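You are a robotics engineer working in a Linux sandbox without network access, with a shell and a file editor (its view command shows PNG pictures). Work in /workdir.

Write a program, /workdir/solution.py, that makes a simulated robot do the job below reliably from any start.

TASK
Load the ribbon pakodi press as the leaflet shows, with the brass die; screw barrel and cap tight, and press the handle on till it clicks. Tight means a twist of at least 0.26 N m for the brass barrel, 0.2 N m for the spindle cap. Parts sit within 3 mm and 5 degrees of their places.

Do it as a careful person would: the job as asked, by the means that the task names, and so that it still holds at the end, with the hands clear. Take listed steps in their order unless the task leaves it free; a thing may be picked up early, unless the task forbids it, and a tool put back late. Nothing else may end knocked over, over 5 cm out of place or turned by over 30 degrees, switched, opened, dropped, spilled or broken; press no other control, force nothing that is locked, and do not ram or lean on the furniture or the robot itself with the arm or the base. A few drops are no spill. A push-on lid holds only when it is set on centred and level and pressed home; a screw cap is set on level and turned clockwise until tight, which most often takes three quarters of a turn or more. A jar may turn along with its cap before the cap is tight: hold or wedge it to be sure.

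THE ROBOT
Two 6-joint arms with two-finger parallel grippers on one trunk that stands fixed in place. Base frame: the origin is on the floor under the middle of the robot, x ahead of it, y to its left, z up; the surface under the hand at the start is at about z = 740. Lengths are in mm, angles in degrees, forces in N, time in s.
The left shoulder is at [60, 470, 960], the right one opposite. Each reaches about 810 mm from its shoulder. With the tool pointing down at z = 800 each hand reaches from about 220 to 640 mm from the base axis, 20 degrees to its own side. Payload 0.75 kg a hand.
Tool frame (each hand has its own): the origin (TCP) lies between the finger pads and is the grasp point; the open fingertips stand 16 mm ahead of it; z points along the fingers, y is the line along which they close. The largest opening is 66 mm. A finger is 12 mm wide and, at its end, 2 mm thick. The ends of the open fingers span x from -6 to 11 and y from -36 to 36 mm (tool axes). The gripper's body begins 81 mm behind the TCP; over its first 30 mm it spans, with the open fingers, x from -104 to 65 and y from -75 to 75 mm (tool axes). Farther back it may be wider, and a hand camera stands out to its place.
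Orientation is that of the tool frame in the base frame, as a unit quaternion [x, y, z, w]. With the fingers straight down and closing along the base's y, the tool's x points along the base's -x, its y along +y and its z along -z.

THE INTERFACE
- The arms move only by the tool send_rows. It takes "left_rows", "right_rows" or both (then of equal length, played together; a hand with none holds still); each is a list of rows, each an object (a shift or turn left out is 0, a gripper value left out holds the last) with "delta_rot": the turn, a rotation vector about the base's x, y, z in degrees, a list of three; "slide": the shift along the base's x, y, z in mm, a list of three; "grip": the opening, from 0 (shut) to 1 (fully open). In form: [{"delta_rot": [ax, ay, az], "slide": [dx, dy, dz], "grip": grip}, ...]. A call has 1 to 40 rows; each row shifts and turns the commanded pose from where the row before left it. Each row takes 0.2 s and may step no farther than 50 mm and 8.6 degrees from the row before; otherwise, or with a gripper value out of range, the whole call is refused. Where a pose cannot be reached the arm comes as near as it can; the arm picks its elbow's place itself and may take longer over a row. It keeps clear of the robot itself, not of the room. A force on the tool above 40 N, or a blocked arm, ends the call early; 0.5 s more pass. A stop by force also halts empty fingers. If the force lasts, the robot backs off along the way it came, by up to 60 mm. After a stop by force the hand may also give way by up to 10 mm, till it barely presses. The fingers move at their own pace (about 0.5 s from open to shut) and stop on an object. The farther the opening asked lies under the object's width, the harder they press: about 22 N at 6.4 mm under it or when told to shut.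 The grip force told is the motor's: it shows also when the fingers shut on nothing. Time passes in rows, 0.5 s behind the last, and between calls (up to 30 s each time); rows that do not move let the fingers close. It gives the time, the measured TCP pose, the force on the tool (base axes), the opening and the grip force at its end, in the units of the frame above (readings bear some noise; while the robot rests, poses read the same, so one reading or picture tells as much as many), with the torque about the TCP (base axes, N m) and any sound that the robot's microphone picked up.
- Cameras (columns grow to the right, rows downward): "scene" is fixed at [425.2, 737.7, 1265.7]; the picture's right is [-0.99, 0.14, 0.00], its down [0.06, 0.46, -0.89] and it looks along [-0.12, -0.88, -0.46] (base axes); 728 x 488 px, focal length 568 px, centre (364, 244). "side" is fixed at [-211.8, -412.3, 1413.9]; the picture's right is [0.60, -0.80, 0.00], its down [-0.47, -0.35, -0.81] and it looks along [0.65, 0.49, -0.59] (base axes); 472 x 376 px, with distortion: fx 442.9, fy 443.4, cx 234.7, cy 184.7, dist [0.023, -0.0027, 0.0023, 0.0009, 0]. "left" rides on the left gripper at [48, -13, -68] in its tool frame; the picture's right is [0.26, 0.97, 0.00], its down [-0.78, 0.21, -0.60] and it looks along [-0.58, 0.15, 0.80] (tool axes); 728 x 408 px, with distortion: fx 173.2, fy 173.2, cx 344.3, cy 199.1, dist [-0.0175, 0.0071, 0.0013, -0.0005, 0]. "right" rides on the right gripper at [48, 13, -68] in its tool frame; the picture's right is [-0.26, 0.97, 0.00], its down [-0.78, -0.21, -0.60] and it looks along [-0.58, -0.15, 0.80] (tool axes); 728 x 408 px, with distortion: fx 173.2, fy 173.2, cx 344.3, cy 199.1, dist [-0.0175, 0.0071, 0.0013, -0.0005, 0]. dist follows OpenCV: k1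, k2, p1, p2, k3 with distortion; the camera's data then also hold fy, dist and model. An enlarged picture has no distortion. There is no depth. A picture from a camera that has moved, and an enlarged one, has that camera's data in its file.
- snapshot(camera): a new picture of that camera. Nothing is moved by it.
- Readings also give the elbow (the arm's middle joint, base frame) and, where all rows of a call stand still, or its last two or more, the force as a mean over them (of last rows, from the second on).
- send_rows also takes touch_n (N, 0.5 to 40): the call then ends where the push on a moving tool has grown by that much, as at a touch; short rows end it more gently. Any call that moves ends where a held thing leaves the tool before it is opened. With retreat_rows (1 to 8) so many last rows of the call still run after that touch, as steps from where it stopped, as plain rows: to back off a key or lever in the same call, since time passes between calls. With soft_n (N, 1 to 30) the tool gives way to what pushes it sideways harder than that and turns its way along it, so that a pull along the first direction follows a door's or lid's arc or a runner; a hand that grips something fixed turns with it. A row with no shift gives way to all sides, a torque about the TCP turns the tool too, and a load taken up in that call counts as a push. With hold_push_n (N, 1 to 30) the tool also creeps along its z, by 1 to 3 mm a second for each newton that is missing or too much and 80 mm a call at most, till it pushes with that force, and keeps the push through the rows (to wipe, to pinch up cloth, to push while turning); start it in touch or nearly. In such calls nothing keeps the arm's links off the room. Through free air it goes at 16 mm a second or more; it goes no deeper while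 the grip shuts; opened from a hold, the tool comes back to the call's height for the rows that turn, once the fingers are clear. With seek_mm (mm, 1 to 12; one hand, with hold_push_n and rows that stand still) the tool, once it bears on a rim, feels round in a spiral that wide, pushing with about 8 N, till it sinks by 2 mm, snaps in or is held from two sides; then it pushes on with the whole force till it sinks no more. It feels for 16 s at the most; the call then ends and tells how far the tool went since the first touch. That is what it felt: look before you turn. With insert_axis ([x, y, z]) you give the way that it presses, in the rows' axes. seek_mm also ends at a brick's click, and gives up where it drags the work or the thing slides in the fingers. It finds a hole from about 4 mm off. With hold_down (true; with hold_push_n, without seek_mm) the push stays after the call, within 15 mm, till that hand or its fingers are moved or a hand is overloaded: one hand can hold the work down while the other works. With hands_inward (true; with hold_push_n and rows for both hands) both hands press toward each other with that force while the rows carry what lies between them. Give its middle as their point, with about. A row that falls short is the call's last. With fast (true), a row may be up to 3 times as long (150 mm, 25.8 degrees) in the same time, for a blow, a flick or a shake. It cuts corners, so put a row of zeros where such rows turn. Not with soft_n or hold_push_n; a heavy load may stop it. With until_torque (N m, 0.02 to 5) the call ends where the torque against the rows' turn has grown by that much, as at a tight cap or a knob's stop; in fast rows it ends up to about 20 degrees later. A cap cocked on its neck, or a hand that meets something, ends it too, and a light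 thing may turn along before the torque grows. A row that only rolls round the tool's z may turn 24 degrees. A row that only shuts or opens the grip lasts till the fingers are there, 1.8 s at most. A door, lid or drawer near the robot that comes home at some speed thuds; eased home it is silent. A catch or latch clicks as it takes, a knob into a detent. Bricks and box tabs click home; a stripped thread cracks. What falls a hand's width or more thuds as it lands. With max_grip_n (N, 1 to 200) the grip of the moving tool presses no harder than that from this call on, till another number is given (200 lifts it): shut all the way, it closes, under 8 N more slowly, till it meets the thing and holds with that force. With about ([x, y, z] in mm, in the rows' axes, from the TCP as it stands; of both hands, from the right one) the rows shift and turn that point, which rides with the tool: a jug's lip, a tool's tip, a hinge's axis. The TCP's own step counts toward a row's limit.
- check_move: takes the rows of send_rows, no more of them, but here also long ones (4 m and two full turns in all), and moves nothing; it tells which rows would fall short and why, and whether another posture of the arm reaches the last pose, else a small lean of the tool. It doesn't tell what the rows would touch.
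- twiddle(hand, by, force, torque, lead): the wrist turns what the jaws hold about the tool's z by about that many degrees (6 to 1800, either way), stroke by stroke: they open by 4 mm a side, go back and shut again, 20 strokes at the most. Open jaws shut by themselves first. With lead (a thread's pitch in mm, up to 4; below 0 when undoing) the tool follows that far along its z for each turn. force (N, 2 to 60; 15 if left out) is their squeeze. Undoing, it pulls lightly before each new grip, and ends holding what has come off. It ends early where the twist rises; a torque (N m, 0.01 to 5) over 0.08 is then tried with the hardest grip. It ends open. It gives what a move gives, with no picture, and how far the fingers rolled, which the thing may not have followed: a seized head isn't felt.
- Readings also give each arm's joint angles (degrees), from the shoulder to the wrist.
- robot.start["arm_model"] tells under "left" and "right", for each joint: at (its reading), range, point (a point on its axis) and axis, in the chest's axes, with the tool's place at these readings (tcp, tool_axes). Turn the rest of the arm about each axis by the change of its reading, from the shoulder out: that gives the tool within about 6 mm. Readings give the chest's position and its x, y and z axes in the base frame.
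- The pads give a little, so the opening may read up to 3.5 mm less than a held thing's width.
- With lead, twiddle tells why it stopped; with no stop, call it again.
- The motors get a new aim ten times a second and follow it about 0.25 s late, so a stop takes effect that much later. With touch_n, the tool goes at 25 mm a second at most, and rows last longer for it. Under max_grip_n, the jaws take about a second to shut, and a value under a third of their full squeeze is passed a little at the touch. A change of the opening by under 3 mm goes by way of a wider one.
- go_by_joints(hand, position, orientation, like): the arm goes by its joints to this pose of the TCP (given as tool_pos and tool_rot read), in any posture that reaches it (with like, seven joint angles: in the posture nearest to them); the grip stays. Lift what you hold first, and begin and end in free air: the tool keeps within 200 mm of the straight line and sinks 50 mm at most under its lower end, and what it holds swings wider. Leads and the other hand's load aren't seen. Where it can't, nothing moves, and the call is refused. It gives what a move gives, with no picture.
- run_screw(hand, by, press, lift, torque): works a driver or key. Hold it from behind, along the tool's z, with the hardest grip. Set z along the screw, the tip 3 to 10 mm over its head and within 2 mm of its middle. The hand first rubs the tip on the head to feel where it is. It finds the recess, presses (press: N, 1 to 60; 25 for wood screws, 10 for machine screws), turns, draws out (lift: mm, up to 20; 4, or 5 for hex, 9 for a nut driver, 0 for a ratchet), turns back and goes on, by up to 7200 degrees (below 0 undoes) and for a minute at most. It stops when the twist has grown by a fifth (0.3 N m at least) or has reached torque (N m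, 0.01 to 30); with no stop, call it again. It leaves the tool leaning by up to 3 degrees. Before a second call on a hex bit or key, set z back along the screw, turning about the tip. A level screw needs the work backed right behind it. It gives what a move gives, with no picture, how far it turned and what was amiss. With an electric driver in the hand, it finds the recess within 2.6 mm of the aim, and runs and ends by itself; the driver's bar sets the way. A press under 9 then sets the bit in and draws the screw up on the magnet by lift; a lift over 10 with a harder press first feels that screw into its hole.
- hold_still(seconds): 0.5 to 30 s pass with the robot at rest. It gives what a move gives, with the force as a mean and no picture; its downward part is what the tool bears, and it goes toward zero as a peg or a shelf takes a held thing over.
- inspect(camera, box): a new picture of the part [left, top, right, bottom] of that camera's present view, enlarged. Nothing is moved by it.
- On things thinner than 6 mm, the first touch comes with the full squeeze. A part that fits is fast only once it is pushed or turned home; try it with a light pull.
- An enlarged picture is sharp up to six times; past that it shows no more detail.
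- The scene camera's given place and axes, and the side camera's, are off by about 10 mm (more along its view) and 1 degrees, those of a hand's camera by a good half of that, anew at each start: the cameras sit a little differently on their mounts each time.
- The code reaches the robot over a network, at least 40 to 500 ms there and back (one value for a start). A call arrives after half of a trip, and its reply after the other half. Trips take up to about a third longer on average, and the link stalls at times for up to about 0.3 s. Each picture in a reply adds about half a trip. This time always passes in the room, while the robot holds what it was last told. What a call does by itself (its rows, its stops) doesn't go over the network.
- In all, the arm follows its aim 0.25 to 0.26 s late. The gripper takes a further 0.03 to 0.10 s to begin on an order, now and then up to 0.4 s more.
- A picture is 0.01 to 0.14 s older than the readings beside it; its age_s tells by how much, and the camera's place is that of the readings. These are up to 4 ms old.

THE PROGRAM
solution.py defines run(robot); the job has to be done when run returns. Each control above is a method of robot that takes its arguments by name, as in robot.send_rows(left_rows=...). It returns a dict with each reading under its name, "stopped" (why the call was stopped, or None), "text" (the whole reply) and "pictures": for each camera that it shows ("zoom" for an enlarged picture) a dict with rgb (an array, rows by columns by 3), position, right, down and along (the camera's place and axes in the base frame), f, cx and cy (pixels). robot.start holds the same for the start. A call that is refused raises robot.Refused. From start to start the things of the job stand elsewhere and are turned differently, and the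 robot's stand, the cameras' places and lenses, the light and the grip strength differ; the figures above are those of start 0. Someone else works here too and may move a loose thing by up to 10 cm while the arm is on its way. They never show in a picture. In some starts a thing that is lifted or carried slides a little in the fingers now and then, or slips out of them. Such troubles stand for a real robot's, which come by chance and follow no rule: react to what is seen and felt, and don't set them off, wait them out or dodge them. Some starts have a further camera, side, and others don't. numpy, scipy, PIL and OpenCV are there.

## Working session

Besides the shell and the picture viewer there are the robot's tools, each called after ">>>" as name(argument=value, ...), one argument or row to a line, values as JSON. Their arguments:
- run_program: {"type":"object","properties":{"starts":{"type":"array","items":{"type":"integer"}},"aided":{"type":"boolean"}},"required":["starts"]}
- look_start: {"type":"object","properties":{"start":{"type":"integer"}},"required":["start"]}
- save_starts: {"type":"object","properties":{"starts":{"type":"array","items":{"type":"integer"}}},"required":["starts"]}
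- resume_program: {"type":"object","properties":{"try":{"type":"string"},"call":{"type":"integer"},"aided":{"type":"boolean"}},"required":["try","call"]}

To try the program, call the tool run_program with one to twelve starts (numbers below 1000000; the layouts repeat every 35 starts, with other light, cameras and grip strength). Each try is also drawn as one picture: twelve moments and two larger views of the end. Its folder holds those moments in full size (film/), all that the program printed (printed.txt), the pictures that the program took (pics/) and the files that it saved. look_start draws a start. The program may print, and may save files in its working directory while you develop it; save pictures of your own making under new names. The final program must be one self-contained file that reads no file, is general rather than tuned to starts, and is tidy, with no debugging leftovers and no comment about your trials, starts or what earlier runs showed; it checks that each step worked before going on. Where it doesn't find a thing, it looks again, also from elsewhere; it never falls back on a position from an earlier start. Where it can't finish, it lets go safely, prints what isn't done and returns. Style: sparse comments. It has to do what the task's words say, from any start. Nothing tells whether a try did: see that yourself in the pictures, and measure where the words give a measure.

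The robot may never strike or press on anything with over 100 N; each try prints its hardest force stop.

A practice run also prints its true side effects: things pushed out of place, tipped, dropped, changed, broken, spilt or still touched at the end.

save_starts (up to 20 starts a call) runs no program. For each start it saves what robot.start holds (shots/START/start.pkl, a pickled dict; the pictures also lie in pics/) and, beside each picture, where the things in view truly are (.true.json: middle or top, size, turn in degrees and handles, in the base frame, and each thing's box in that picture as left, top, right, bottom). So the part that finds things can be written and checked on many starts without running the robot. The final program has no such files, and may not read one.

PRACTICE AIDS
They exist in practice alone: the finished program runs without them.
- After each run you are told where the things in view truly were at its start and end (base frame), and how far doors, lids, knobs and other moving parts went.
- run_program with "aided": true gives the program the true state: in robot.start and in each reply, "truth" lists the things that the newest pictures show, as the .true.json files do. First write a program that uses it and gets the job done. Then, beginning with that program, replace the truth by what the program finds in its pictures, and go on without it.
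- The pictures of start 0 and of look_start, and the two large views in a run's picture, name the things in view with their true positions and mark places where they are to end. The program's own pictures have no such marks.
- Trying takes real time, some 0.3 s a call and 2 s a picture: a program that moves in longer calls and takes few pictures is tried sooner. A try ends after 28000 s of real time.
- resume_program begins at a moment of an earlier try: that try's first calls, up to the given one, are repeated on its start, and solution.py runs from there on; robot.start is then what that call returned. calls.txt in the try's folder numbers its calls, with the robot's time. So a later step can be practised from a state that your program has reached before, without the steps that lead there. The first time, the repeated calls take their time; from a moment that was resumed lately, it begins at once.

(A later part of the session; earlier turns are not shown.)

```bash
cd /workdir && ls && wc -l src/*.py dev/*.py && cat src/10_base.py src/20_shape.py src/25_parts.py
```

```text
__pycache__
dev
mont.py
pics
runs
shots
solution.py
src
start0
tr.py
   80 src/10_base.py
   96 src/20_shape.py
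   69 src/25_parts.py
   90 src/30_view.py
   67 src/40_fit.py
   50 src/50_kin.py
  156 src/60_arm.py
   94 src/65_find.py
   75 src/70_plan.py
  412 src/80_job.py
    9 src/90_run.py
   15 dev/ba.py
    5 dev/ed.py
   20 dev/err.py
   15 dev/exp.py
   29 dev/fing.py
   40 dev/fing2.py
   23 dev/fric.py
   28 dev/lay.py
   45 dev/lib0.py
   20 dev/load.py
   78 dev/mock.py
    9 dev/pic.py
   19 dev/plan_test.py
   82 dev/shapefit.py
    5 dev/sol_dev.py
   29 dev/sol_mech.py
    6 dev/surv.py
   95 dev/tap.py
   20 dev/track.py
 1781 total
"""Loads the ribbon pakodi press: die, barrel, dough, piston, spindle cap, handle.

The parts are found by fitting their known shapes to the hand cameras' pictures, and every
grasp and insertion is steered by such fits. Lengths are in mm, angles in degrees.
"""
from dataclasses import dataclass

import cv2
import numpy as np
from scipy.ndimage import grey_closing
from scipy.optimize import least_squares
from scipy.spatial import ConvexHull
from scipy.spatial.transform import Rotation

X, Y, Z = np.eye(3)
HANDS = ("left", "right")
OPENING = 66.0
TABLE = 740.0


class Trouble(Exception):
    """A step did not work out."""


# ---------------------------------------------------------------- geometry

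def norm(v):
    return np.linalg.norm(v, axis=-1)


def unit(v):
    v = np.asarray(v, float)
    return v / np.maximum(norm(v), 1e-9)[..., None]


def rot(vector):
    return Rotation.from_rotvec(vector, degrees=True).as_matrix()


def rotvec(matrix):
    return Rotation.from_matrix(matrix[..., :3, :3]).as_rotvec(degrees=True)


def pose(position=(0, 0, 0), rotation=np.eye(3)):
    frame = np.tile(np.eye(4), (*np.shape(position)[:-1], 1, 1))
    frame[..., :3, :3], frame[..., :3, 3] = rotation, position
    return frame


def inv(frame):
    return np.linalg.inv(frame)


def apply(frame, points):
    return points @ frame[:3, :3].T + frame[:3, 3]


def shifted(frame, shift):
    return pose(shift) @ frame


def turned(frame, vector, about):
    rotation = rot(vector)
    return pose(about - rotation @ about, rotation) @ frame


def swing(a, b):
    """The shortest turn that takes direction a to direction b."""
    cross = np.cross(a, b)
    return unit(cross) * np.degrees(np.arctan2(norm(cross), np.dot(a, b)))


def heading(v):
    return np.degrees(np.arctan2(v[1], v[0]))


def wrap(angle, period=360.0):
    return (angle + period / 2) % period - period / 2


# ---------------------------------------------------------------- shapes

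class Lathed:
    """A solid of turned pieces, each (origin, axis, profile of (radius, height) points)."""

    def __init__(self, *pieces, spacing=2.5):
        self.given, self.pieces = pieces, []
        points, tangents = [], []
        for origin, axis, profile, *smooth in pieces:
            frame = pose(origin, rot(swing(Z, unit(axis))))
            profile = np.array(profile, float)
            self.pieces.append((frame, profile))
            for r, z in () if smooth else np.unique(profile[profile[:, 0] > 0], axis=0):
                a = np.linspace(0, 2 * np.pi, 4 * int(1.6 * r / spacing + 3), endpoint=False)
                points.append(apply(frame, np.c_[r * np.cos(a), r * np.sin(a), z + 0 * a]))
                tangents.append(np.c_[-np.sin(a), np.cos(a), 0 * a] @ frame[:3, :3].T)
        self.spacing = spacing
        self.points, self.tangents = np.vstack(points), np.vstack(tangents)
        self.middle = self.points[:, 2].mean() * Z

    def edges(self, eye):
        """Points and directions of the creases and outlines that show from eye."""
        points, tangents = [self.points], [self.tangents]
        for frame, profile in self.pieces:
            e = (eye - frame[:3, 3]) @ frame[:3, :3]
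            for (r0, z0), (r1, z1) in zip(profile, profile[1:]):
                count = int(abs(z1 - z0) / self.spacing * 1.5)
                if count < 1:
                    continue
                cosine = (r0 + (r1 - r0) * (e[2] - z0) / (z1 - z0)) / max(norm(e[:2]), 1e-6)
                for side in (-1, 1) if abs(cosine) < 1 else ():
                    a = np.arctan2(e[1], e[0]) + side * np.arccos(cosine)
                    ends = apply(frame, np.array([[r * np.cos(a), r * np.sin(a), z] for r, z in ((r0, z0), (r1, z1))]))
                    points.append(ends[0] + np.outer((np.arange(count) + 0.5) / count, ends[1] - ends[0]))
                    tangents.append(np.tile(unit(ends[1] - ends[0]), (count, 1)))
        points, tangents = np.vstack(points), np.vstack(tangents)
        shown = ~self.hides(eye, points)
        return points[shown], tangents[shown]

    def hides(self, eye, points):
        """Which of the points lie behind this solid, seen from eye."""
        hidden = np.zeros(len(points), bool)
        last = 1 - 0.3 / norm(points - eye)[:, None]
        for frame, profile in self.pieces:
            e = (eye - frame[:3, 3]) @ frame[:3, :3]
            d = (points - eye) @ frame[:3, :3]
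            (r0, z0), (dr, dz) = profile[:-1].T, np.diff(profile, axis=0).T
            dz = np.where(dz == 0, 1e-3, dz)
            r_eye, r_rate = r0 + dr / dz * (e[2] - z0), dr / dz * d[:, 2:]
            a = (d[:, :2] ** 2).sum(1)[:, None] - r_rate ** 2
            b = (d[:, :2] @ e[:2])[:, None] - r_eye * r_rate
            square = b * b - a * (e[:2] @ e[:2] - r_eye ** 2)
            root = np.sqrt(np.abs(square))
            for t in ((-b - root) / (a + 1e-12), (-b + root) / (a + 1e-12)):
                along = (e[2] + t * d[:, 2:] - z0) / dz
                hidden |= ((square > 0) & (t > 0) & (t < last) & (along >= 0) & (along <= 1)).any(1)
        return hidden


class Hull:
    """A convex solid."""

    def __init__(self, corners):
        self.planes = ConvexHull(corners).equations

    def hides(self, eye, points):
        rate = (points - eye) @ self.planes[:, :3].T
        t = -(self.planes @ np.r_[eye, 1]) / (rate + 1e-12)
        return np.where(rate < 0, t, 0).max(1, initial=0) < np.where(rate > 0, t, 1).min(1, initial=1)


class Fingers:
    """The two fingers at an opening, in the tool frame: the edges that the hand's camera sees."""

    middle = np.zeros(3)

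    def __init__(self, width):
        lines, self.hulls, self.width = [], [], width
        for side in (1, -1):
            inner = np.array([8.5, side * width / 2, 16])
            outer, far = inner + 2 * side * Y, inner - 9.9 * X
            up_outer, up_inner, up_far = np.array([[0.199, 0.438, -1], [0.196, 0.099, -1], [-0.36, 0.099, -1]]) * (1, side, 1)
            lines += [(outer, outer + 40 * up_outer, 36), (outer, inner, 3), (inner, far, 14),
                      (far, far + 50 * up_far, 40), (inner + 24 * up_inner, inner + 50 * up_inner, 16)]
            corners = [outer, inner, far, outer + 70 * up_outer, inner + 70 * up_inner, far + 70 * up_far]
            self.hulls.append(Hull([c + 0.6 * d for c in corners for d in (X, -X, Y, -Y, Z)]))
        self.points = np.vstack([a + np.outer((np.arange(n) + 0.5) / n, b - a) for a, b, n in lines])
        self.tangents = np.vstack([np.tile(unit(b - a), (n, 1)) for a, b, n in lines])

    def edges(self, eye):
        return self.points, self.tangents

    def hides(self, eye, points):
        return np.any([hull.hides(eye, points) for hull in self.hulls], 0)


# ---------------------------------------------------------------- the press

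@dataclass(eq=False)
class Part:
    """A part's frame has its origin in the middle of its underside."""
    name: str
    shape: Lathed
    bulk: list            # upright cylinders (x, y, radius, top) that hold it
    waist: float = 0      # height at which it is gripped
    width: float = 0      # its width there
    pad: float = 0        # how far ahead of the TCP the fingers meet it
    mouth: float = 0      # height over the stand's feet of the rim or tip that it goes onto
    seat: float = 0       # height over the stand's feet of its underside when it is home
    dip: float = 0        # how far below the mouth it is let go
    twist: float = 0      # N m that count as tight

    @property
    def height(self):
        return self.shape.points[:, 2].max()


def upright(*profile):
    return (0, 0, 0), Z, profile


def tube(a, b, radius):
    return a, b - a, [(0, 0), (radius, 0), (radius, norm(b - a)), (0, norm(b - a))], "smooth"


LEGS = [rot(Z * angle) @ X for angle in (0, 120, 240)]
STAND = Part(
    "stand",
    Lathed(upright((18.4, 80), (35.9, 80), (35.9, 102), (27.35, 102), (25.35, 100), (25.35, 88), (18.4, 88), (18.4, 80)),
           *(tube(37 * leg + 84 * Z, 64 * leg + 74.1 * Z, 7.25) for leg in LEGS),
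           *(tube(71.7 * leg + 66 * Z, 88 * leg + 12 * Z, 7.25) for leg in LEGS),
           *((88 * leg, Z, [(0, 0), (13.9, 0), (14.7, 1.15), (9.2, 15.25), (0, 15.25)]) for leg in LEGS), spacing=3),
    [(0, 0, 36, 102)] + [(*(out * leg[:2]), radius, top) for leg in LEGS
                         for out, radius, top in ((46, 10, 90), (64, 12, 82), (76, 12, 60), (88, 15, 25))])
DIE = Part(
    "brass die",
    Lathed(upright((0, 0), (24, 0), (24.5, 0.5), (24.5, 3.3), (23.95, 4), (0, 4)), spacing=2),
    [(0, 0, 25, 4), (0, 0, 55, -12)], waist=2, width=49, pad=11.5, mouth=102, seat=88, dip=-6.5)
BARREL = Part(
    "barrel",
    Lathed(upright((22.15, 0), (24, 0), (25, 1), (25, 10.7), (25, 67.6), (28, 67.6), (28, 72.8), (25, 72.8),
                   (25, 89.6), (23.9, 90), (22.15, 90), (22.15, 0))),
    [(0, 0, 28, 90)], waist=70.2, width=56, pad=9.5, mouth=102, seat=92, dip=4, twist=0.26)
DOUGH = Part(
    "dough roll",
    Lathed(upright((0, 0), (14.8, 0), (18.8, 4), (18.8, 62), (14.8, 66), (0, 66))),
    [(0, 0, 19, 66)], waist=56, width=37.6, pad=10, mouth=182, seat=92, dip=42)
PISTON = Part(
    "piston",
    Lathed(upright((0, 0), (20.5, 0), (21.5, 1), (21.5, 7), (20.5, 8), (7, 8), (7, 25), (6, 26), (0, 26)), spacing=2),
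    [(0, 0, 22, 26)], waist=19.5, width=14, pad=10, mouth=182, seat=158, dip=15)
CAP = Part(
    "spindle cap",
    Lathed(upright((0, 0), (29.45, 0), (29.45, 20.3), (27.05, 24.8), (10.73, 24.8), (10.73, 36.8), (4.91, 36.8),
                   (4.91, 91.7), (3.86, 91.7), (3.86, 103.8), (2.66, 105), (0, 105))),
    [(0, 0, 30, 25), (0, 0, 11, 105)], waist=12, width=58.9, pad=10, mouth=182, seat=170, dip=6, twist=0.2)
HANDLE = Part(
    "handle",
    Lathed(upright((0, 0), (12, 0), (12, 24), (10, 26), (0, 26)),
           ((0, 0, 19), X, [(0, -54), (4.9, -54), (6.82, -50.5), (6.82, -24), (5, -20), (4, -20),
                            (4, 20), (5, 20), (6.82, 24), (6.82, 50.5), (4.9, 54), (0, 54)]), spacing=2),
    [(x, 0, 12, 26) for x in (-44, -22, 0, 22, 44)], waist=13, width=24, pad=10, mouth=275, seat=260, dip=11)
ORDER = (DIE, BARREL, DOUGH, PISTON, CAP, HANDLE)
```

```bash
cd /workdir && cat src/30_view.py src/40_fit.py src/50_kin.py
```

```text
# ---------------------------------------------------------------- pictures

class View:
    """A picture, with its camera's frame (x right, y down, z ahead)."""

    BORDER = 64

    def __init__(self, picture, frame):
        self.rgb, self.frame = np.asarray(picture["rgb"]), frame
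        self.eye = frame[:3, 3]
        self.f = np.array([picture["f"], picture.get("fy", picture["f"])])
        self.centre = np.array([picture["cx"], picture["cy"]]) - 0.5
        self.dist = picture.get("dist")
        self.size = np.array(self.rgb.shape[1::-1])
        self.levels, self.maps = {}, {}

    def project(self, points):
        c = (points - self.eye) @ self.frame[:3, :3]
        xy = c[..., :2] / np.maximum(c[..., 2:], 1.0)
        if self.dist is not None:
            k1, k2, p1, p2, k3 = self.dist
            x, y = np.moveaxis(np.clip(xy, -4, 4), -1, 0)
            r2 = x * x + y * y
            gain = 1 + r2 * (k1 + r2 * (k2 + r2 * k3))
            xy = np.stack([x * gain + 2 * p1 * x * y + p2 * (r2 + 2 * x * x),
                           y * gain + 2 * p2 * x * y + p1 * (r2 + 2 * y * y)], -1)
        return xy * self.f + self.centre

    def inside(self, pixels, margin=3):
        return ((pixels > margin) & (pixels < self.size - 1 - margin)).all(-1)

    def level(self, step):
        """The smoothed picture at 1/step of its size, its slopes, and the grain of these."""
        if step not in self.levels:
            image = self.rgb.astype(np.float32)
            if step > 1:
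                image = cv2.resize(image, None, fx=1 / step, fy=1 / step, interpolation=cv2.INTER_AREA)
            image = cv2.GaussianBlur(image, (0, 0), 0.8)
            gx, gy = (cv2.Sobel(image, -1, i, 1 - i, scale=1 / 8) for i in (1, 0))
            self.levels[step] = image, gx, gy, np.median(norm(gx[::4, ::4]))
        return self.levels[step]

    def edge_maps(self, step):
        """For eight directions, how clearly an edge runs that way near each pixel."""
        if step not in self.maps:
            image, gx, gy, grain = self.level(step)
            xx, yy, xy = (gx * gx).sum(-1), (gy * gy).sum(-1), (gx * gy).sum(-1)
            clear = np.maximum(np.sqrt(xx + yy) - 2 * grain, 0) / (2 + grain + 0.05 * image.mean(-1))
            angle = np.arctan2(2 * xy, xx - yy)
            maps = [clear / (1 + clear) * np.maximum(np.cos(angle - k * np.pi / 4), 0) ** 4 for k in range(8)]
            self.maps[step] = np.array([np.pad(cv2.blur(cv2.dilate(m, None), (3, 3)), self.BORDER, constant_values=0.15)
                                        for m in maps])
        return self.maps[step]

    def colours(self, points):
        """The logarithms of red, green and blue at the points."""
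        u, v = np.moveaxis(np.clip(self.project(points), 0, self.size - 1).round().astype(int), -1, 0)
        return np.log(4 + self.level(1)[0][v, u])

    def crossings(self, pixels, normals, reach, step=1, keep=6):
        """Offsets and weights of the picture's edges along each normal."""
        image, gx, gy, grain = self.level(step)
        s = np.arange(-reach - 1, reach + 2)
        at = ((pixels[:, None] + 0.5) / step - 0.5 + s[:, None] * normals[:, None]).astype(np.float32)
        light, gx, gy = (cv2.remap(m, at, None, cv2.INTER_LINEAR, borderMode=cv2.BORDER_REPLICATE)
                         for m in (image, gx, gy))
        nx, ny = normals.T.astype(np.float32)[:, :, None, None]
        across, along = norm(gx * nx + gy * ny), norm(gy * nx - gx * ny)[:, 1:-1]
        before, peak, after = across[:, :-2], across[:, 1:-1], across[:, 2:]
        clear = np.maximum(peak - 2.0 * along - grain, 0) / (0.4 + grain + 0.012 * light[:, 1:-1].mean(-1))
        weight = np.where((peak > before) & (peak >= after), clear / (1 + clear), 0)
        offset = s[1:-1] + np.clip(0.5 * (after - before) / np.maximum(2 * peak - before - after, 1e-6), -0.5, 0.5)
        best = np.argsort(-weight, axis=1)[:, :keep]
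        return step * np.take_along_axis(offset, best, 1), np.take_along_axis(weight, best, 1)


def outline(view, shape, frame, screens=()):
    """The shape's edge points that show in the view: their places, pixels and normals."""
    points, tangents = shape.edges(apply(inv(frame), view.eye))
    points, tangents = apply(frame, points), tangents @ frame[:3, :3].T
    shown = view.inside(view.project(points))
    for screen, place in screens:
        back = inv(place)
        shown[shown] = ~screen.hides(apply(back, view.eye), apply(back, points[shown]))
    points, tangents = points[shown], tangents[shown]
    pixels = view.project(points)
    run = unit(view.project(points + 0.05 * tangents) - pixels)
    return points, pixels, run[:, ::-1] * (-1, 1)


def direction_bins(normals):
    return np.round(np.arctan2(normals[..., 1], normals[..., 0]) * 8 / np.pi).astype(int) % 8


def rough_places(view, shape, guess, reach, screens, scale=1.0):
    """The two shifts of the guess across the view, within reach, where its outline matches best,
    each as (votes, frame). The guess is first moved to scale times its distance."""
    ray = apply(guess, shape.middle) - view.eye
    frame = shifted(guess, (scale - 1) * ray)
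    points, pixels, normals = outline(view, shape, frame, screens)
    if len(points) < 20:
        return []
    pixel = max((points.mean(0) - view.eye) @ view.frame[:3, 2], 20) / view.f[0]
    step = 4 if pixel < 0.35 else 2
    reach = int(np.clip(reach / pixel / step, 2, View.BORDER - 1))
    maps, size = view.edge_maps(step), 2 * reach + 1
    thin = slice(None, None, len(pixels) // 200 + 1)
    corners = (pixels[thin] / step).astype(int) + View.BORDER - reach
    votes = np.mean([maps[k, v:v + size, u:u + size] for (u, v), k in zip(corners, direction_bins(normals[thin]))], 0)
    found = []
    for _ in range(2):
        v, u = np.unravel_index(votes.argmax(), votes.shape)
        found.append((votes[v, u], shifted(frame, view.frame[:3, :2] @ (np.array([u, v]) - reach) * step * pixel)))
        votes[max(v - 4, 0):v + 5, max(u - 4, 0):u + 5] = 0
    return found


def best(pairs, count):
    return [frame for _, frame in sorted(pairs, key=lambda pair: -pair[0])[:count]]


def refine(view, shape, frame, guess, spread, tilt, screens, widths):
    """Pulls the shape's edges onto the picture's; gives the frame and the share that matches."""
    stiffness = np.r_[spread * np.ones(3), tilt * np.ones(3)] ** -2
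    score = 0.0
    for width in widths:
        points, pixels, normals = outline(view, shape, frame, screens)
        if len(points) < 20:
            return frame, 0.0
        step = 2 if width >= 3 else 1
        offsets, weights = view.crossings(pixels, normals, int(3.5 * width / step) + 2, step)
        middle = points.mean(0)
        motions = [*np.eye(3), *(np.cross(axis, points - middle) * np.pi / 180 for axis in np.eye(3))]
        slopes = np.array([((view.project(points + 0.01 * m) - pixels) * normals).sum(1) / 0.01 for m in motions]).T
        away = np.r_[middle - apply(guess @ inv(frame), middle), rotvec(frame @ inv(guess))]
        change = np.zeros(6)
        for sigma in np.geomspace(width, 0.6 * width, 8):
            belief = weights * np.exp(-0.5 * ((offsets - (slopes @ change)[:, None]) / sigma) ** 2)
            score = belief.max(1).sum() / (len(points) + 10)
            belief *= 0.15 / sigma ** 2 / (0.3 + belief.sum(1, keepdims=True))
            change = np.linalg.solve((slopes.T * belief.sum(1)) @ slopes + np.diag(stiffness),
                                     slopes.T @ (belief * offsets).sum(1) - stiffness * away)
        frame = shifted(turned(frame, change[3:], middle), change[:3])
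    return frame, score


def fit(view, shape, guess, spread, tilt, screens=()):
    """The frame near the guess (to about spread mm and tilt degrees) that suits the view best."""
    span = min(2 * spread / norm(apply(guess, shape.middle) - view.eye), 0.25)
    starts = [place for scale in 1 + np.linspace(-span, span, 2 * int(span / 0.05) + 3)
              for place in rough_places(view, shape, guess, 2.5 * spread, screens, scale)]
    tries = [refine(view, shape, guess, guess, spread, tilt, screens, (8, 4, 2.5))]
    tries += [refine(view, shape, start, guess, spread, tilt, screens, (5, 3, 2.5)) for start in best(starts, 3)]
    frame = max(tries, key=lambda pair: pair[1])[0]
    return refine(view, shape, frame, guess, spread, tilt, screens, (2.5, 2, 1.6))


# ---------------------------------------------------------------- arms

class Linkage:
    """An arm's kinematics: waist, shoulder, elbow, forearm roll, wrist bend, tool roll."""

    AXES = (Z, Y, Y, Z, Y, Z)

    def __init__(self, start, hand):
        model = start["arm_model"][hand]
        shoulder, elbow, wrist = np.array(model["point"])[[1, 3, 5]]
        self.shoulder = shoulder + start["chest position"]
        self.upper, self.fore, self.hand = norm(elbow - shoulder), norm(wrist - elbow), norm(model["tcp"] - wrist)

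    def frames(self, joints):
        frames = [pose(self.shoulder)]
        turns = rot(np.array(self.AXES) * joints[:, None])
        for turn, length in zip(turns, (0, self.upper, self.fore, 0, 0, self.hand)):
            frames.append(frames[-1] @ pose(turn[:, 2] * length, turn))
        return frames

    def tool(self, joints):
        return self.frames(joints)[-1]

    def jacobian(self, joints, point=None):
        """Shift of the point (the TCP by default) and turn of the tool for a degree of each joint."""
        frames = self.frames(joints)
        point = frames[-1][:3, 3] if point is None else point
        axes = np.array([f[:3, :3] @ a for f, a in zip(frames, self.AXES)])
        arms = point - np.array([f[:3, 3] for f in frames[:-1]])
        return np.c_[np.radians(np.cross(axes, arms)), axes].T

    def joints(self, tool):
        """The elbow-up posture for one tool frame or many; out of reach, the elbow reads 0."""
        x, y, z = np.moveaxis(tool[..., :3, 3] - self.hand * tool[..., :3, 2] - self.shoulder, -1, 0)
        cosine = (x * x + y * y + z * z - self.upper ** 2 - self.fore ** 2) / (2 * self.upper * self.fore)
        waist, elbow = np.arctan2(y, x), np.arccos(np.clip(cosine, -1, 1))
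        shoulder = np.arctan2(np.hypot(x, y), z) - np.arctan2(self.fore * np.sin(elbow),
                                                              self.upper + self.fore * np.cos(elbow))
        forearm = Rotation.from_euler("ZY", np.stack([waist, shoulder + elbow], -1).reshape(-1, 2))
        m = forearm.inv().as_matrix().reshape(*x.shape, 3, 3) @ tool[..., :3, :3]
        return np.degrees(np.stack([waist, shoulder, elbow, np.arctan2(m[..., 1, 2], m[..., 0, 2]),
                                    np.arccos(np.clip(m[..., 2, 2], -1, 1)),
                                    np.arctan2(m[..., 2, 1], -m[..., 2, 0])], -1))


def leaning(azimuth, lean):
    """Tool axes that point down and lean toward the azimuth, with the camera underneath."""
    return rot(np.multiply.outer(azimuth, Z)) @ rot(Y * (180 - lean))
```

```bash
cd /workdir && cat src/60_arm.py src/65_find.py src/70_plan.py
```

```text
def camera_frame(picture):
    u, _, vt = np.linalg.svd(np.column_stack([picture["right"], picture["down"], picture["along"]]))
    return pose(picture["position"], u @ vt)


def between(a, b, shift, turn):
    """Frames from a (left out) to b, at most shift mm and turn degrees apart."""
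    way, twist = b[:3, 3] - a[:3, 3], rotvec(b @ inv(a))
    count = int(max(norm(way) / shift, norm(twist) / turn)) + 1
    return [pose(a[:3, 3] + t * way, rot(t * twist) @ a[:3, :3]) for t in np.arange(1, count + 1) / count]


class Arm:
    """One arm with its gripper and camera. Postures and frames are true ones: readings plus offsets."""

    def __init__(self, robot, hand):
        self.robot, self.hand, self.side = robot, hand, 1 if hand == "left" else -1
        self.linkage = Linkage(robot.start, hand)
        self.offsets = np.zeros(6)
        self.slack = np.array([0.08, 0.62, 0.28, 0.1, 0.14, 0.06])  # how far friction keeps a joint behind its aim
        self.lead, self.drift = np.zeros(6), np.zeros(3)
        self.heard = ""
        self.read(robot.start)
        self.command, self.goal = self.aim(self.joints), self.tool
        self.lens = robot.start["pictures"][hand]
        self.mount = inv(self.reading) @ camera_frame(self.lens)

    def read(self, reply):
        self.reply = reply
        self.reading = pose(reply[self.hand + "_tool_pos"], Rotation.from_quat(reply[self.hand + "_tool_rot"]).as_matrix())
        self.joints = self.linkage.joints(self.reading)
        self.width = reply[self.hand + "_width"]
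        self.heard += str(reply.get("heard") or "")

    @property
    def tool(self):
        return self.linkage.tool(self.joints + self.offsets)

    @property
    def camera(self):
        return self.tool @ self.mount

    def ease(self, frames):
        """Degrees to spare from joint limits, the stretched elbow and the straight wrist."""
        joints = self.linkage.joints(frames) - self.offsets
        return np.minimum(joints - (-120, -60, 16, -115, 14, -165), (120, 82, 150, 115, 115, 165) - joints).min(-1)

    def lifted(self, frame, z):
        """The frame at height z, drawn in toward the shoulder if it would be out of reach there."""
        frame = shifted(frame, (z - frame[2, 3]) * Z)
        wrist = frame[:3, 3] - self.linkage.hand * frame[:3, 2] - self.linkage.shoulder
        reach = np.sqrt((0.985 * (self.linkage.upper + self.linkage.fore)) ** 2 - wrist[2] ** 2)
        return shifted(frame, min(reach - norm(wrist[:2]), 0) * unit(wrist * (1, 1, 0)))

    def send(self, rows, **options):
        for first in range(0, len(rows), 40):
            self.read(self.robot.send_rows(**{self.hand + "_rows": rows[first:first + 40]}, **options))
            if self.reply["stopped"] or "out of reach" in self.reply["text"]:
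                self.command, self.goal, self.lead = self.reading, self.tool, np.zeros(6)
                return False
        return True

    def aim(self, joints):
        """The command that brings the joints there against their friction and the arm's weight."""
        sag = (0, 0.12, 0.12, 0.08, 0.08, 0) * self.linkage.jacobian(joints)[2]
        return shifted(self.linkage.tool(joints + sag + self.lead), self.drift)

    def follow(self, frames, free=True, rest=1, **options):
        """Moves through the frames, leading each joint by its lag. In contact (not free), a frame
        that lies beyond what the hand meets sets how hard it presses."""
        rows, before = [], self.linkage.joints(self.goal) - self.offsets
        for joints in self.linkage.joints(np.array(frames)) - self.offsets:
            self.lead = np.clip(self.lead + 15 * (joints - before), -self.slack, self.slack)
            for aim in between(self.command, self.aim(joints), 48, 8.3):
                rows.append({"slide": (aim - self.command)[:3, 3].tolist(),
                             "delta_rot": rotvec(aim @ inv(self.command)).tolist()})
                self.command = aim
            before = joints
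        self.goal = frames[-1]
        if not self.send(rows + [{}] * rest, **options):
            return False
        if free:
            self.drift += (self.goal - self.tool)[:3, 3]
            self.command[:3, :3] = rot(0.4 * rotvec(self.tool @ inv(self.goal))) @ self.command[:3, :3]
            self.goal = pose(self.tool[:3, 3], self.goal[:3, :3])
        return True

    def move(self, frame, step=25, **options):
        return self.follow(between(self.goal, frame, step, step / 4), **options)

    def settle(self, frame, step=25, within=0.9):
        """Moves to the frame through free air, and corrects till the readings agree."""
        for _ in range(4):
            if norm((frame - self.tool)[:3, 3] * (1, 1, 0.5)) < within and norm(rotvec(frame @ inv(self.goal))) < 0.5:
                return
            if not self.move(frame, step):
                raise Trouble(f"the {self.hand} arm was stopped: {self.reply['stopped'] or 'out of reach'}")

    def travel(self, frame, z):
        """Goes up to height z, across, and down to the frame."""
        a, b = self.lifted(self.tool, max(z, self.tool[2, 3])), self.lifted(frame, max(z, frame[2, 3]))
        ends = self.linkage.joints(np.array([a, b]))
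        count = int(max(norm((b - a)[:3, 3]) / 35, np.ptp(ends, axis=0).max() / 7)) + 2
        across = [self.lifted(self.linkage.tool(joints), height) for joints, height in
                  zip(np.linspace(*ends, count), np.linspace(a[2, 3], b[2, 3], count))]
        up, down = ([self.lifted(low, height) for height in np.arange(low[2, 3] + 15, high[2, 3], 25)]
                    for low, high in ((self.tool, a), (frame, b)))
        if not self.follow(up + across + down[::-1]):
            raise Trouble(f"the {self.hand} arm was stopped: {self.reply['stopped'] or 'out of reach'}")
        self.settle(frame, within=3)

    def relax(self):
        """Takes the push off whatever the hand touches."""
        self.lead, self.goal = np.zeros(6), self.tool
        self.follow([self.tool], free=False, rest=0)

    def grip(self, width, force=200):
        self.send([{"grip": min(width / OPENING, 1)}, {}], max_grip_n=force)

    def view(self, points=None):
        """A picture from the hand's camera, enlarged about the points; None if they lie outside it."""
        if points is None:
            return View(self.robot.snapshot(camera=self.hand)["pictures"][self.hand], self.camera)
        whole = View(self.lens, self.camera)
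        pixels = whole.project(points)
        if whole.inside(pixels).mean() < 0.4:
            return None
        pixels = np.clip(pixels, 0, whole.size)
        half = whole.size * np.clip((np.ptp(pixels, axis=0) / whole.size).max(), 1 / 6, 1) / 2
        middle = np.clip((pixels.min(0) + pixels.max(0)) / 2, half, whole.size - half)
        box = np.r_[middle - half, middle + half].round().astype(int).tolist()
        return View(self.robot.inspect(camera=self.hand, box=box)["pictures"]["zoom"], self.camera)

    def see(self, shape, guess, spread, tilt, screens=(), above=-np.inf):
        """Looks at the shape (its part above that height) near the guess; gives its frame and the match."""
        points = apply(guess, shape.points[shape.points[:, 2] > above])
        margins = (1.5 * spread + 3) * np.vstack([self.camera[:3, :2].T, -self.camera[:3, :2].T])
        view = self.view((points + margins[:, None]).reshape(-1, 3))
        if view is None:
            return guess, 0.0
        return fit(view, shape, guess, spread, tilt, [*screens, (Fingers(self.width), self.tool)])

    def find_mount(self):
        """Finds where the camera truly sits from how the fingers look."""
        sights = []
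        for width in (0.6 * OPENING, 0.8 * OPENING, OPENING):
            self.grip(width)
            view = self.view(apply(self.tool, np.array([[0, -70, 12], [0, 70, 12]])))
            sights.append((view, Fingers(self.width)))
        found = [fit(*sight, self.tool, 5, 0.4)[0] for sight in sights]
        tries = [[refine(*sight, frame, self.tool, 5, 0.4, (), (3, 2, 1.6)) for sight in sights] for frame in found]
        frame, score = max(max(tries, key=lambda fits: sum(score for _, score in fits)), key=lambda pair: pair[1])
        self.mount = inv(frame) @ self.camera
        return score


# ---------------------------------------------------------------- finding things

CELL = 5.0
CELLS = np.stack(np.meshgrid(np.arange(130, 800, CELL), np.arange(-650, 650, CELL), TABLE, indexing="ij"), -1)[:, :, 0]
LOOKOUTS = (((260, 250, 1160), -15, 12), ((370, 230, 1140), -10, 24), ((270, 240, 1130), -15, 0),
            ((380, 430, 1100), 0, 10), ((450, 140, 1080), -15, 5), ((290, 130, 1090), -15, 10))
DIE_REST = 26.0


def disc(radius):
    return cv2.getStructuringElement(cv2.MORPH_ELLIPSE, (2 * int(radius / CELL) + 1,) * 2)


def read_table(arm):
    """The cells where the hand's camera sees bare table, and spots where it sees something on it."""
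    view, axes = arm.view(), arm.tool[:3, :3]
    rays = (CELLS - view.eye) @ axes
    seen = view.inside(view.project(CELLS)) & (rays[..., 0] > -0.45 * rays[..., 2])
    r, g, b = np.moveaxis(view.colours(CELLS), -1, 0)
    green, yellow = g - r, g - b
    table = seen & (green > np.percentile(green[seen], 65))
    bare = seen & (green > 0.3 * np.median(green[table])) & (yellow < np.median(yellow[table]) + 0.25)
    taken = cv2.morphologyEx(np.uint8(bare), cv2.MORPH_CLOSE, disc(60)) * (seen & ~bare)
    density, spots = cv2.GaussianBlur(np.float32(taken), (0, 0), 10 / CELL), []
    while density.max() > 0.3:
        spots.append(CELLS.reshape(-1, 3)[density.argmax()])
        density[norm(CELLS - spots[-1]) < 42] = 0
    return bare, spots


def along_ray(eye, point, z):
    return eye + (point - eye) * (z - eye[2]) / (point[2] - eye[2])


def rests(part):
    """The ways in which the part may rest, as frames over the table's origin."""
    yaws = {STAND: range(0, 120, 10), HANDLE: range(0, 180, 9)}.get(part, [0])
    return [pose((TABLE + z) * Z, rot(yaw * Z)) for yaw in yaws for z in ((0, DIE_REST) if part is DIE else (0,))]


def has_slots(view, frame):
    """Whether the disc has the brass die's three slots; unlike its colour, they show in any glare."""
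    slots = np.array([(x, y, 4) for x in np.linspace(-11, 11, 9) for y in (-8, 0, 8)])
    strips = slots + np.add.outer((-4, 0, 4), (-1, 0, 1))[..., None, None] * Y
    before, slot, after = np.moveaxis(
        view.colours(np.array([apply(frame, strips @ rot(yaw * Z)) for yaw in range(0, 180, 3)])).mean(-1), 1, 0)
    return np.percentile(np.minimum(before, after) - slot, 20, axis=-1).max() > 0.08


def identify(view, part, shape, spots, screens, doubt):
    """The best match of the part at each spot, as (score, frame); heights are known to about doubt mm."""
    ways, found = rests(part), []
    for spot in spots:
        starts = []
        for rest in ways:
            middle = apply(rest, shape.middle)
            guess = shifted(rest, along_ray(view.eye, spot, middle[2]) - middle)
            starts += [(votes, shifted(rest, along_ray(view.eye, apply(frame, shape.middle), middle[2]) - middle))
                       for votes, frame in rough_places(view, shape, guess, 40, screens) if votes > 0.25]
        for start in best(starts, 2):
            frame, score = refine(view, shape, start, start, (15, 15, doubt), (doubt / 4, doubt / 4, 10), screens,
                                  (5, 3, 2, 1.3))
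            shown = len(outline(view, shape, frame, screens)[0]) / len(shape.edges(apply(inv(frame), view.eye))[0])
            if part is not DIE or has_slots(view, frame):
                found.append((score * shown, frame))
    return found


def scan(arm, spots, shapes, doubt):
    """Looks closely at the spots for the parts; gives (score, part, frame) for each match."""
    cube = 80 * np.vstack([np.eye(3), -np.eye(3)])
    sightings = []
    while spots:
        middles = np.array([along_ray(arm.camera[:3, 3], spot, TABLE + 40) for spot in spots])
        view = arm.view(middles[0] + cube * (1.7 if STAND in shapes else 1))
        shown = np.arange(len(spots)) == 0
        if view:
            shown |= view.inside(view.project(middles[:, None] + cube * (1.2 if STAND in shapes else 0.7))).all(1)
            screens = [(Fingers(arm.width), arm.tool)]
            sightings += [(score, part, frame) for part, shape in shapes.items()
                          for score, frame in identify(view, part, shape, np.array(spots)[shown], screens, doubt)]
        spots = [spot for spot, done in zip(spots, shown) if not done]
    return sightings


def assign(sightings, least):
    """Each part's best sighting, with no two parts in one place."""
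    found = {}
    for score, part, frame in sorted(sightings, key=lambda sighting: -sighting[0]):
        if score > least and part not in found and all(norm((frame - other)[:2, 3]) > 30 for other in found.values()):
            found[part] = frame
    return found


# ---------------------------------------------------------------- planning

AZIMUTHS = np.arange(-180, 180, 5.0)
LEANS = (0, 10, 20, 25, 30, 35, 40, 45, 50, 55, 60)
PLATFORM = (172, 835)  # front edge and top of the robot's own stand


@dataclass
class Hold:
    """A way to hold a part, and how awkward it is; a cost over 1 is too much."""
    arm: Arm
    lean: float
    azimuth: float
    cost: float = 0


def pinch(part):
    """Where the fingers meet the part, in the tool frame."""
    return np.array([3.5, 0, part.pad])


def grasp(part, foot, azimuth, lean):
    """The tool frame that holds the upright part with its underside at foot."""
    axes = leaning(azimuth, lean)
    frame = pose(foot + part.waist * Z - axes @ pinch(part), axes)
    fingertip = (frame @ (9, 0, 16, 1))[..., 2].min()
    return shifted(frame, max(foot[2] + 0.3 - fingertip, 0) * Z) if foot[2] < TABLE + 10 else frame


def gape(part):
    return min(part.width + 22, OPENING)


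def hand_balls(side, width):
    """Balls (x, y, z, radius) that hold the gripper above its fingertips."""
    half = [(2.5, width / 2 + 5, -5, 10), (1, width / 2 + 9, -26, 17), (0, width / 2 + 14, -58, 27), (0, 56, -96, 26)]
    return np.vstack([half, np.multiply(half, (1, -1, 1, 1)), (52, -13 * side, -77, 15), (0, 0, -100, 34),
                      (-70, 0, -116, 42), (-10, 0, -140, 40), (0, 0, -195, 42)])


def clearance(arm, frames, width, obstacles):
    """How far the gripper stays from the table, the robot's stand and the obstacles."""
    balls = hand_balls(arm.side, width)
    centres = np.einsum("...ij,nj->...ni", frames[..., :3, :3], balls[:, :3]) + frames[..., None, :3, 3]
    aside = norm(centres[..., None, :2] - obstacles[:, :2]) - obstacles[:, 2]
    over = centres[..., None, 2] - obstacles[:, 3]
    gaps = np.minimum(np.hypot(np.maximum(aside, 0), np.maximum(over, 0)).min(-1, initial=500),
                      norm(np.maximum(centres[..., ::2] - PLATFORM, 0)) - 15)
    return (np.minimum(gaps, centres[..., 2] - TABLE + 8) - balls[:, 3]).min(-1)


def strain(arm, part, foot, lean, rise, obstacles):
    """For each azimuth, how awkward it is to hold the part at foot and raise it."""
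    low = grasp(part, foot, AZIMUTHS, lean)
    frames = np.array([low, shifted(low, rise / 2 * Z), shifted(low, rise * Z)])
    room = clearance(arm, frames, gape(part), obstacles[norm(obstacles[:, :2] - foot[:2]) < 260]).min(0)
    spindle = 9 * (part is CAP and lean < 30)
    return np.exp(-arm.ease(frames).min(0) / 9) + np.exp((4 - room) / 9) + spindle


def way_to_pick(arm, part, frame, lean, obstacles):
    cost = strain(arm, part, frame[:3, 3], lean, 50, obstacles) + 0.006 * abs(lean - 40)
    if part is HANDLE:
        cost += (wrap(AZIMUTHS - heading(frame[:3, 0]), 180) / 22) ** 4
    return Hold(arm, lean, AZIMUTHS[cost.argmin()], cost.min())


def way_to_fit(arm, part, stand, lean, obstacles):
    depth = max(part.dip, 0) + (6 if part.twist else 0)
    cost = strain(arm, part, apply(stand, (part.mouth - depth) * Z), lean, depth + 20, obstacles)
    if part.twist:
        cost = np.mean([np.roll(cost, step) for step in range(-4, 5)], 0)
    return Hold(arm, lean, AZIMUTHS[cost.argmin()], cost.min())
```

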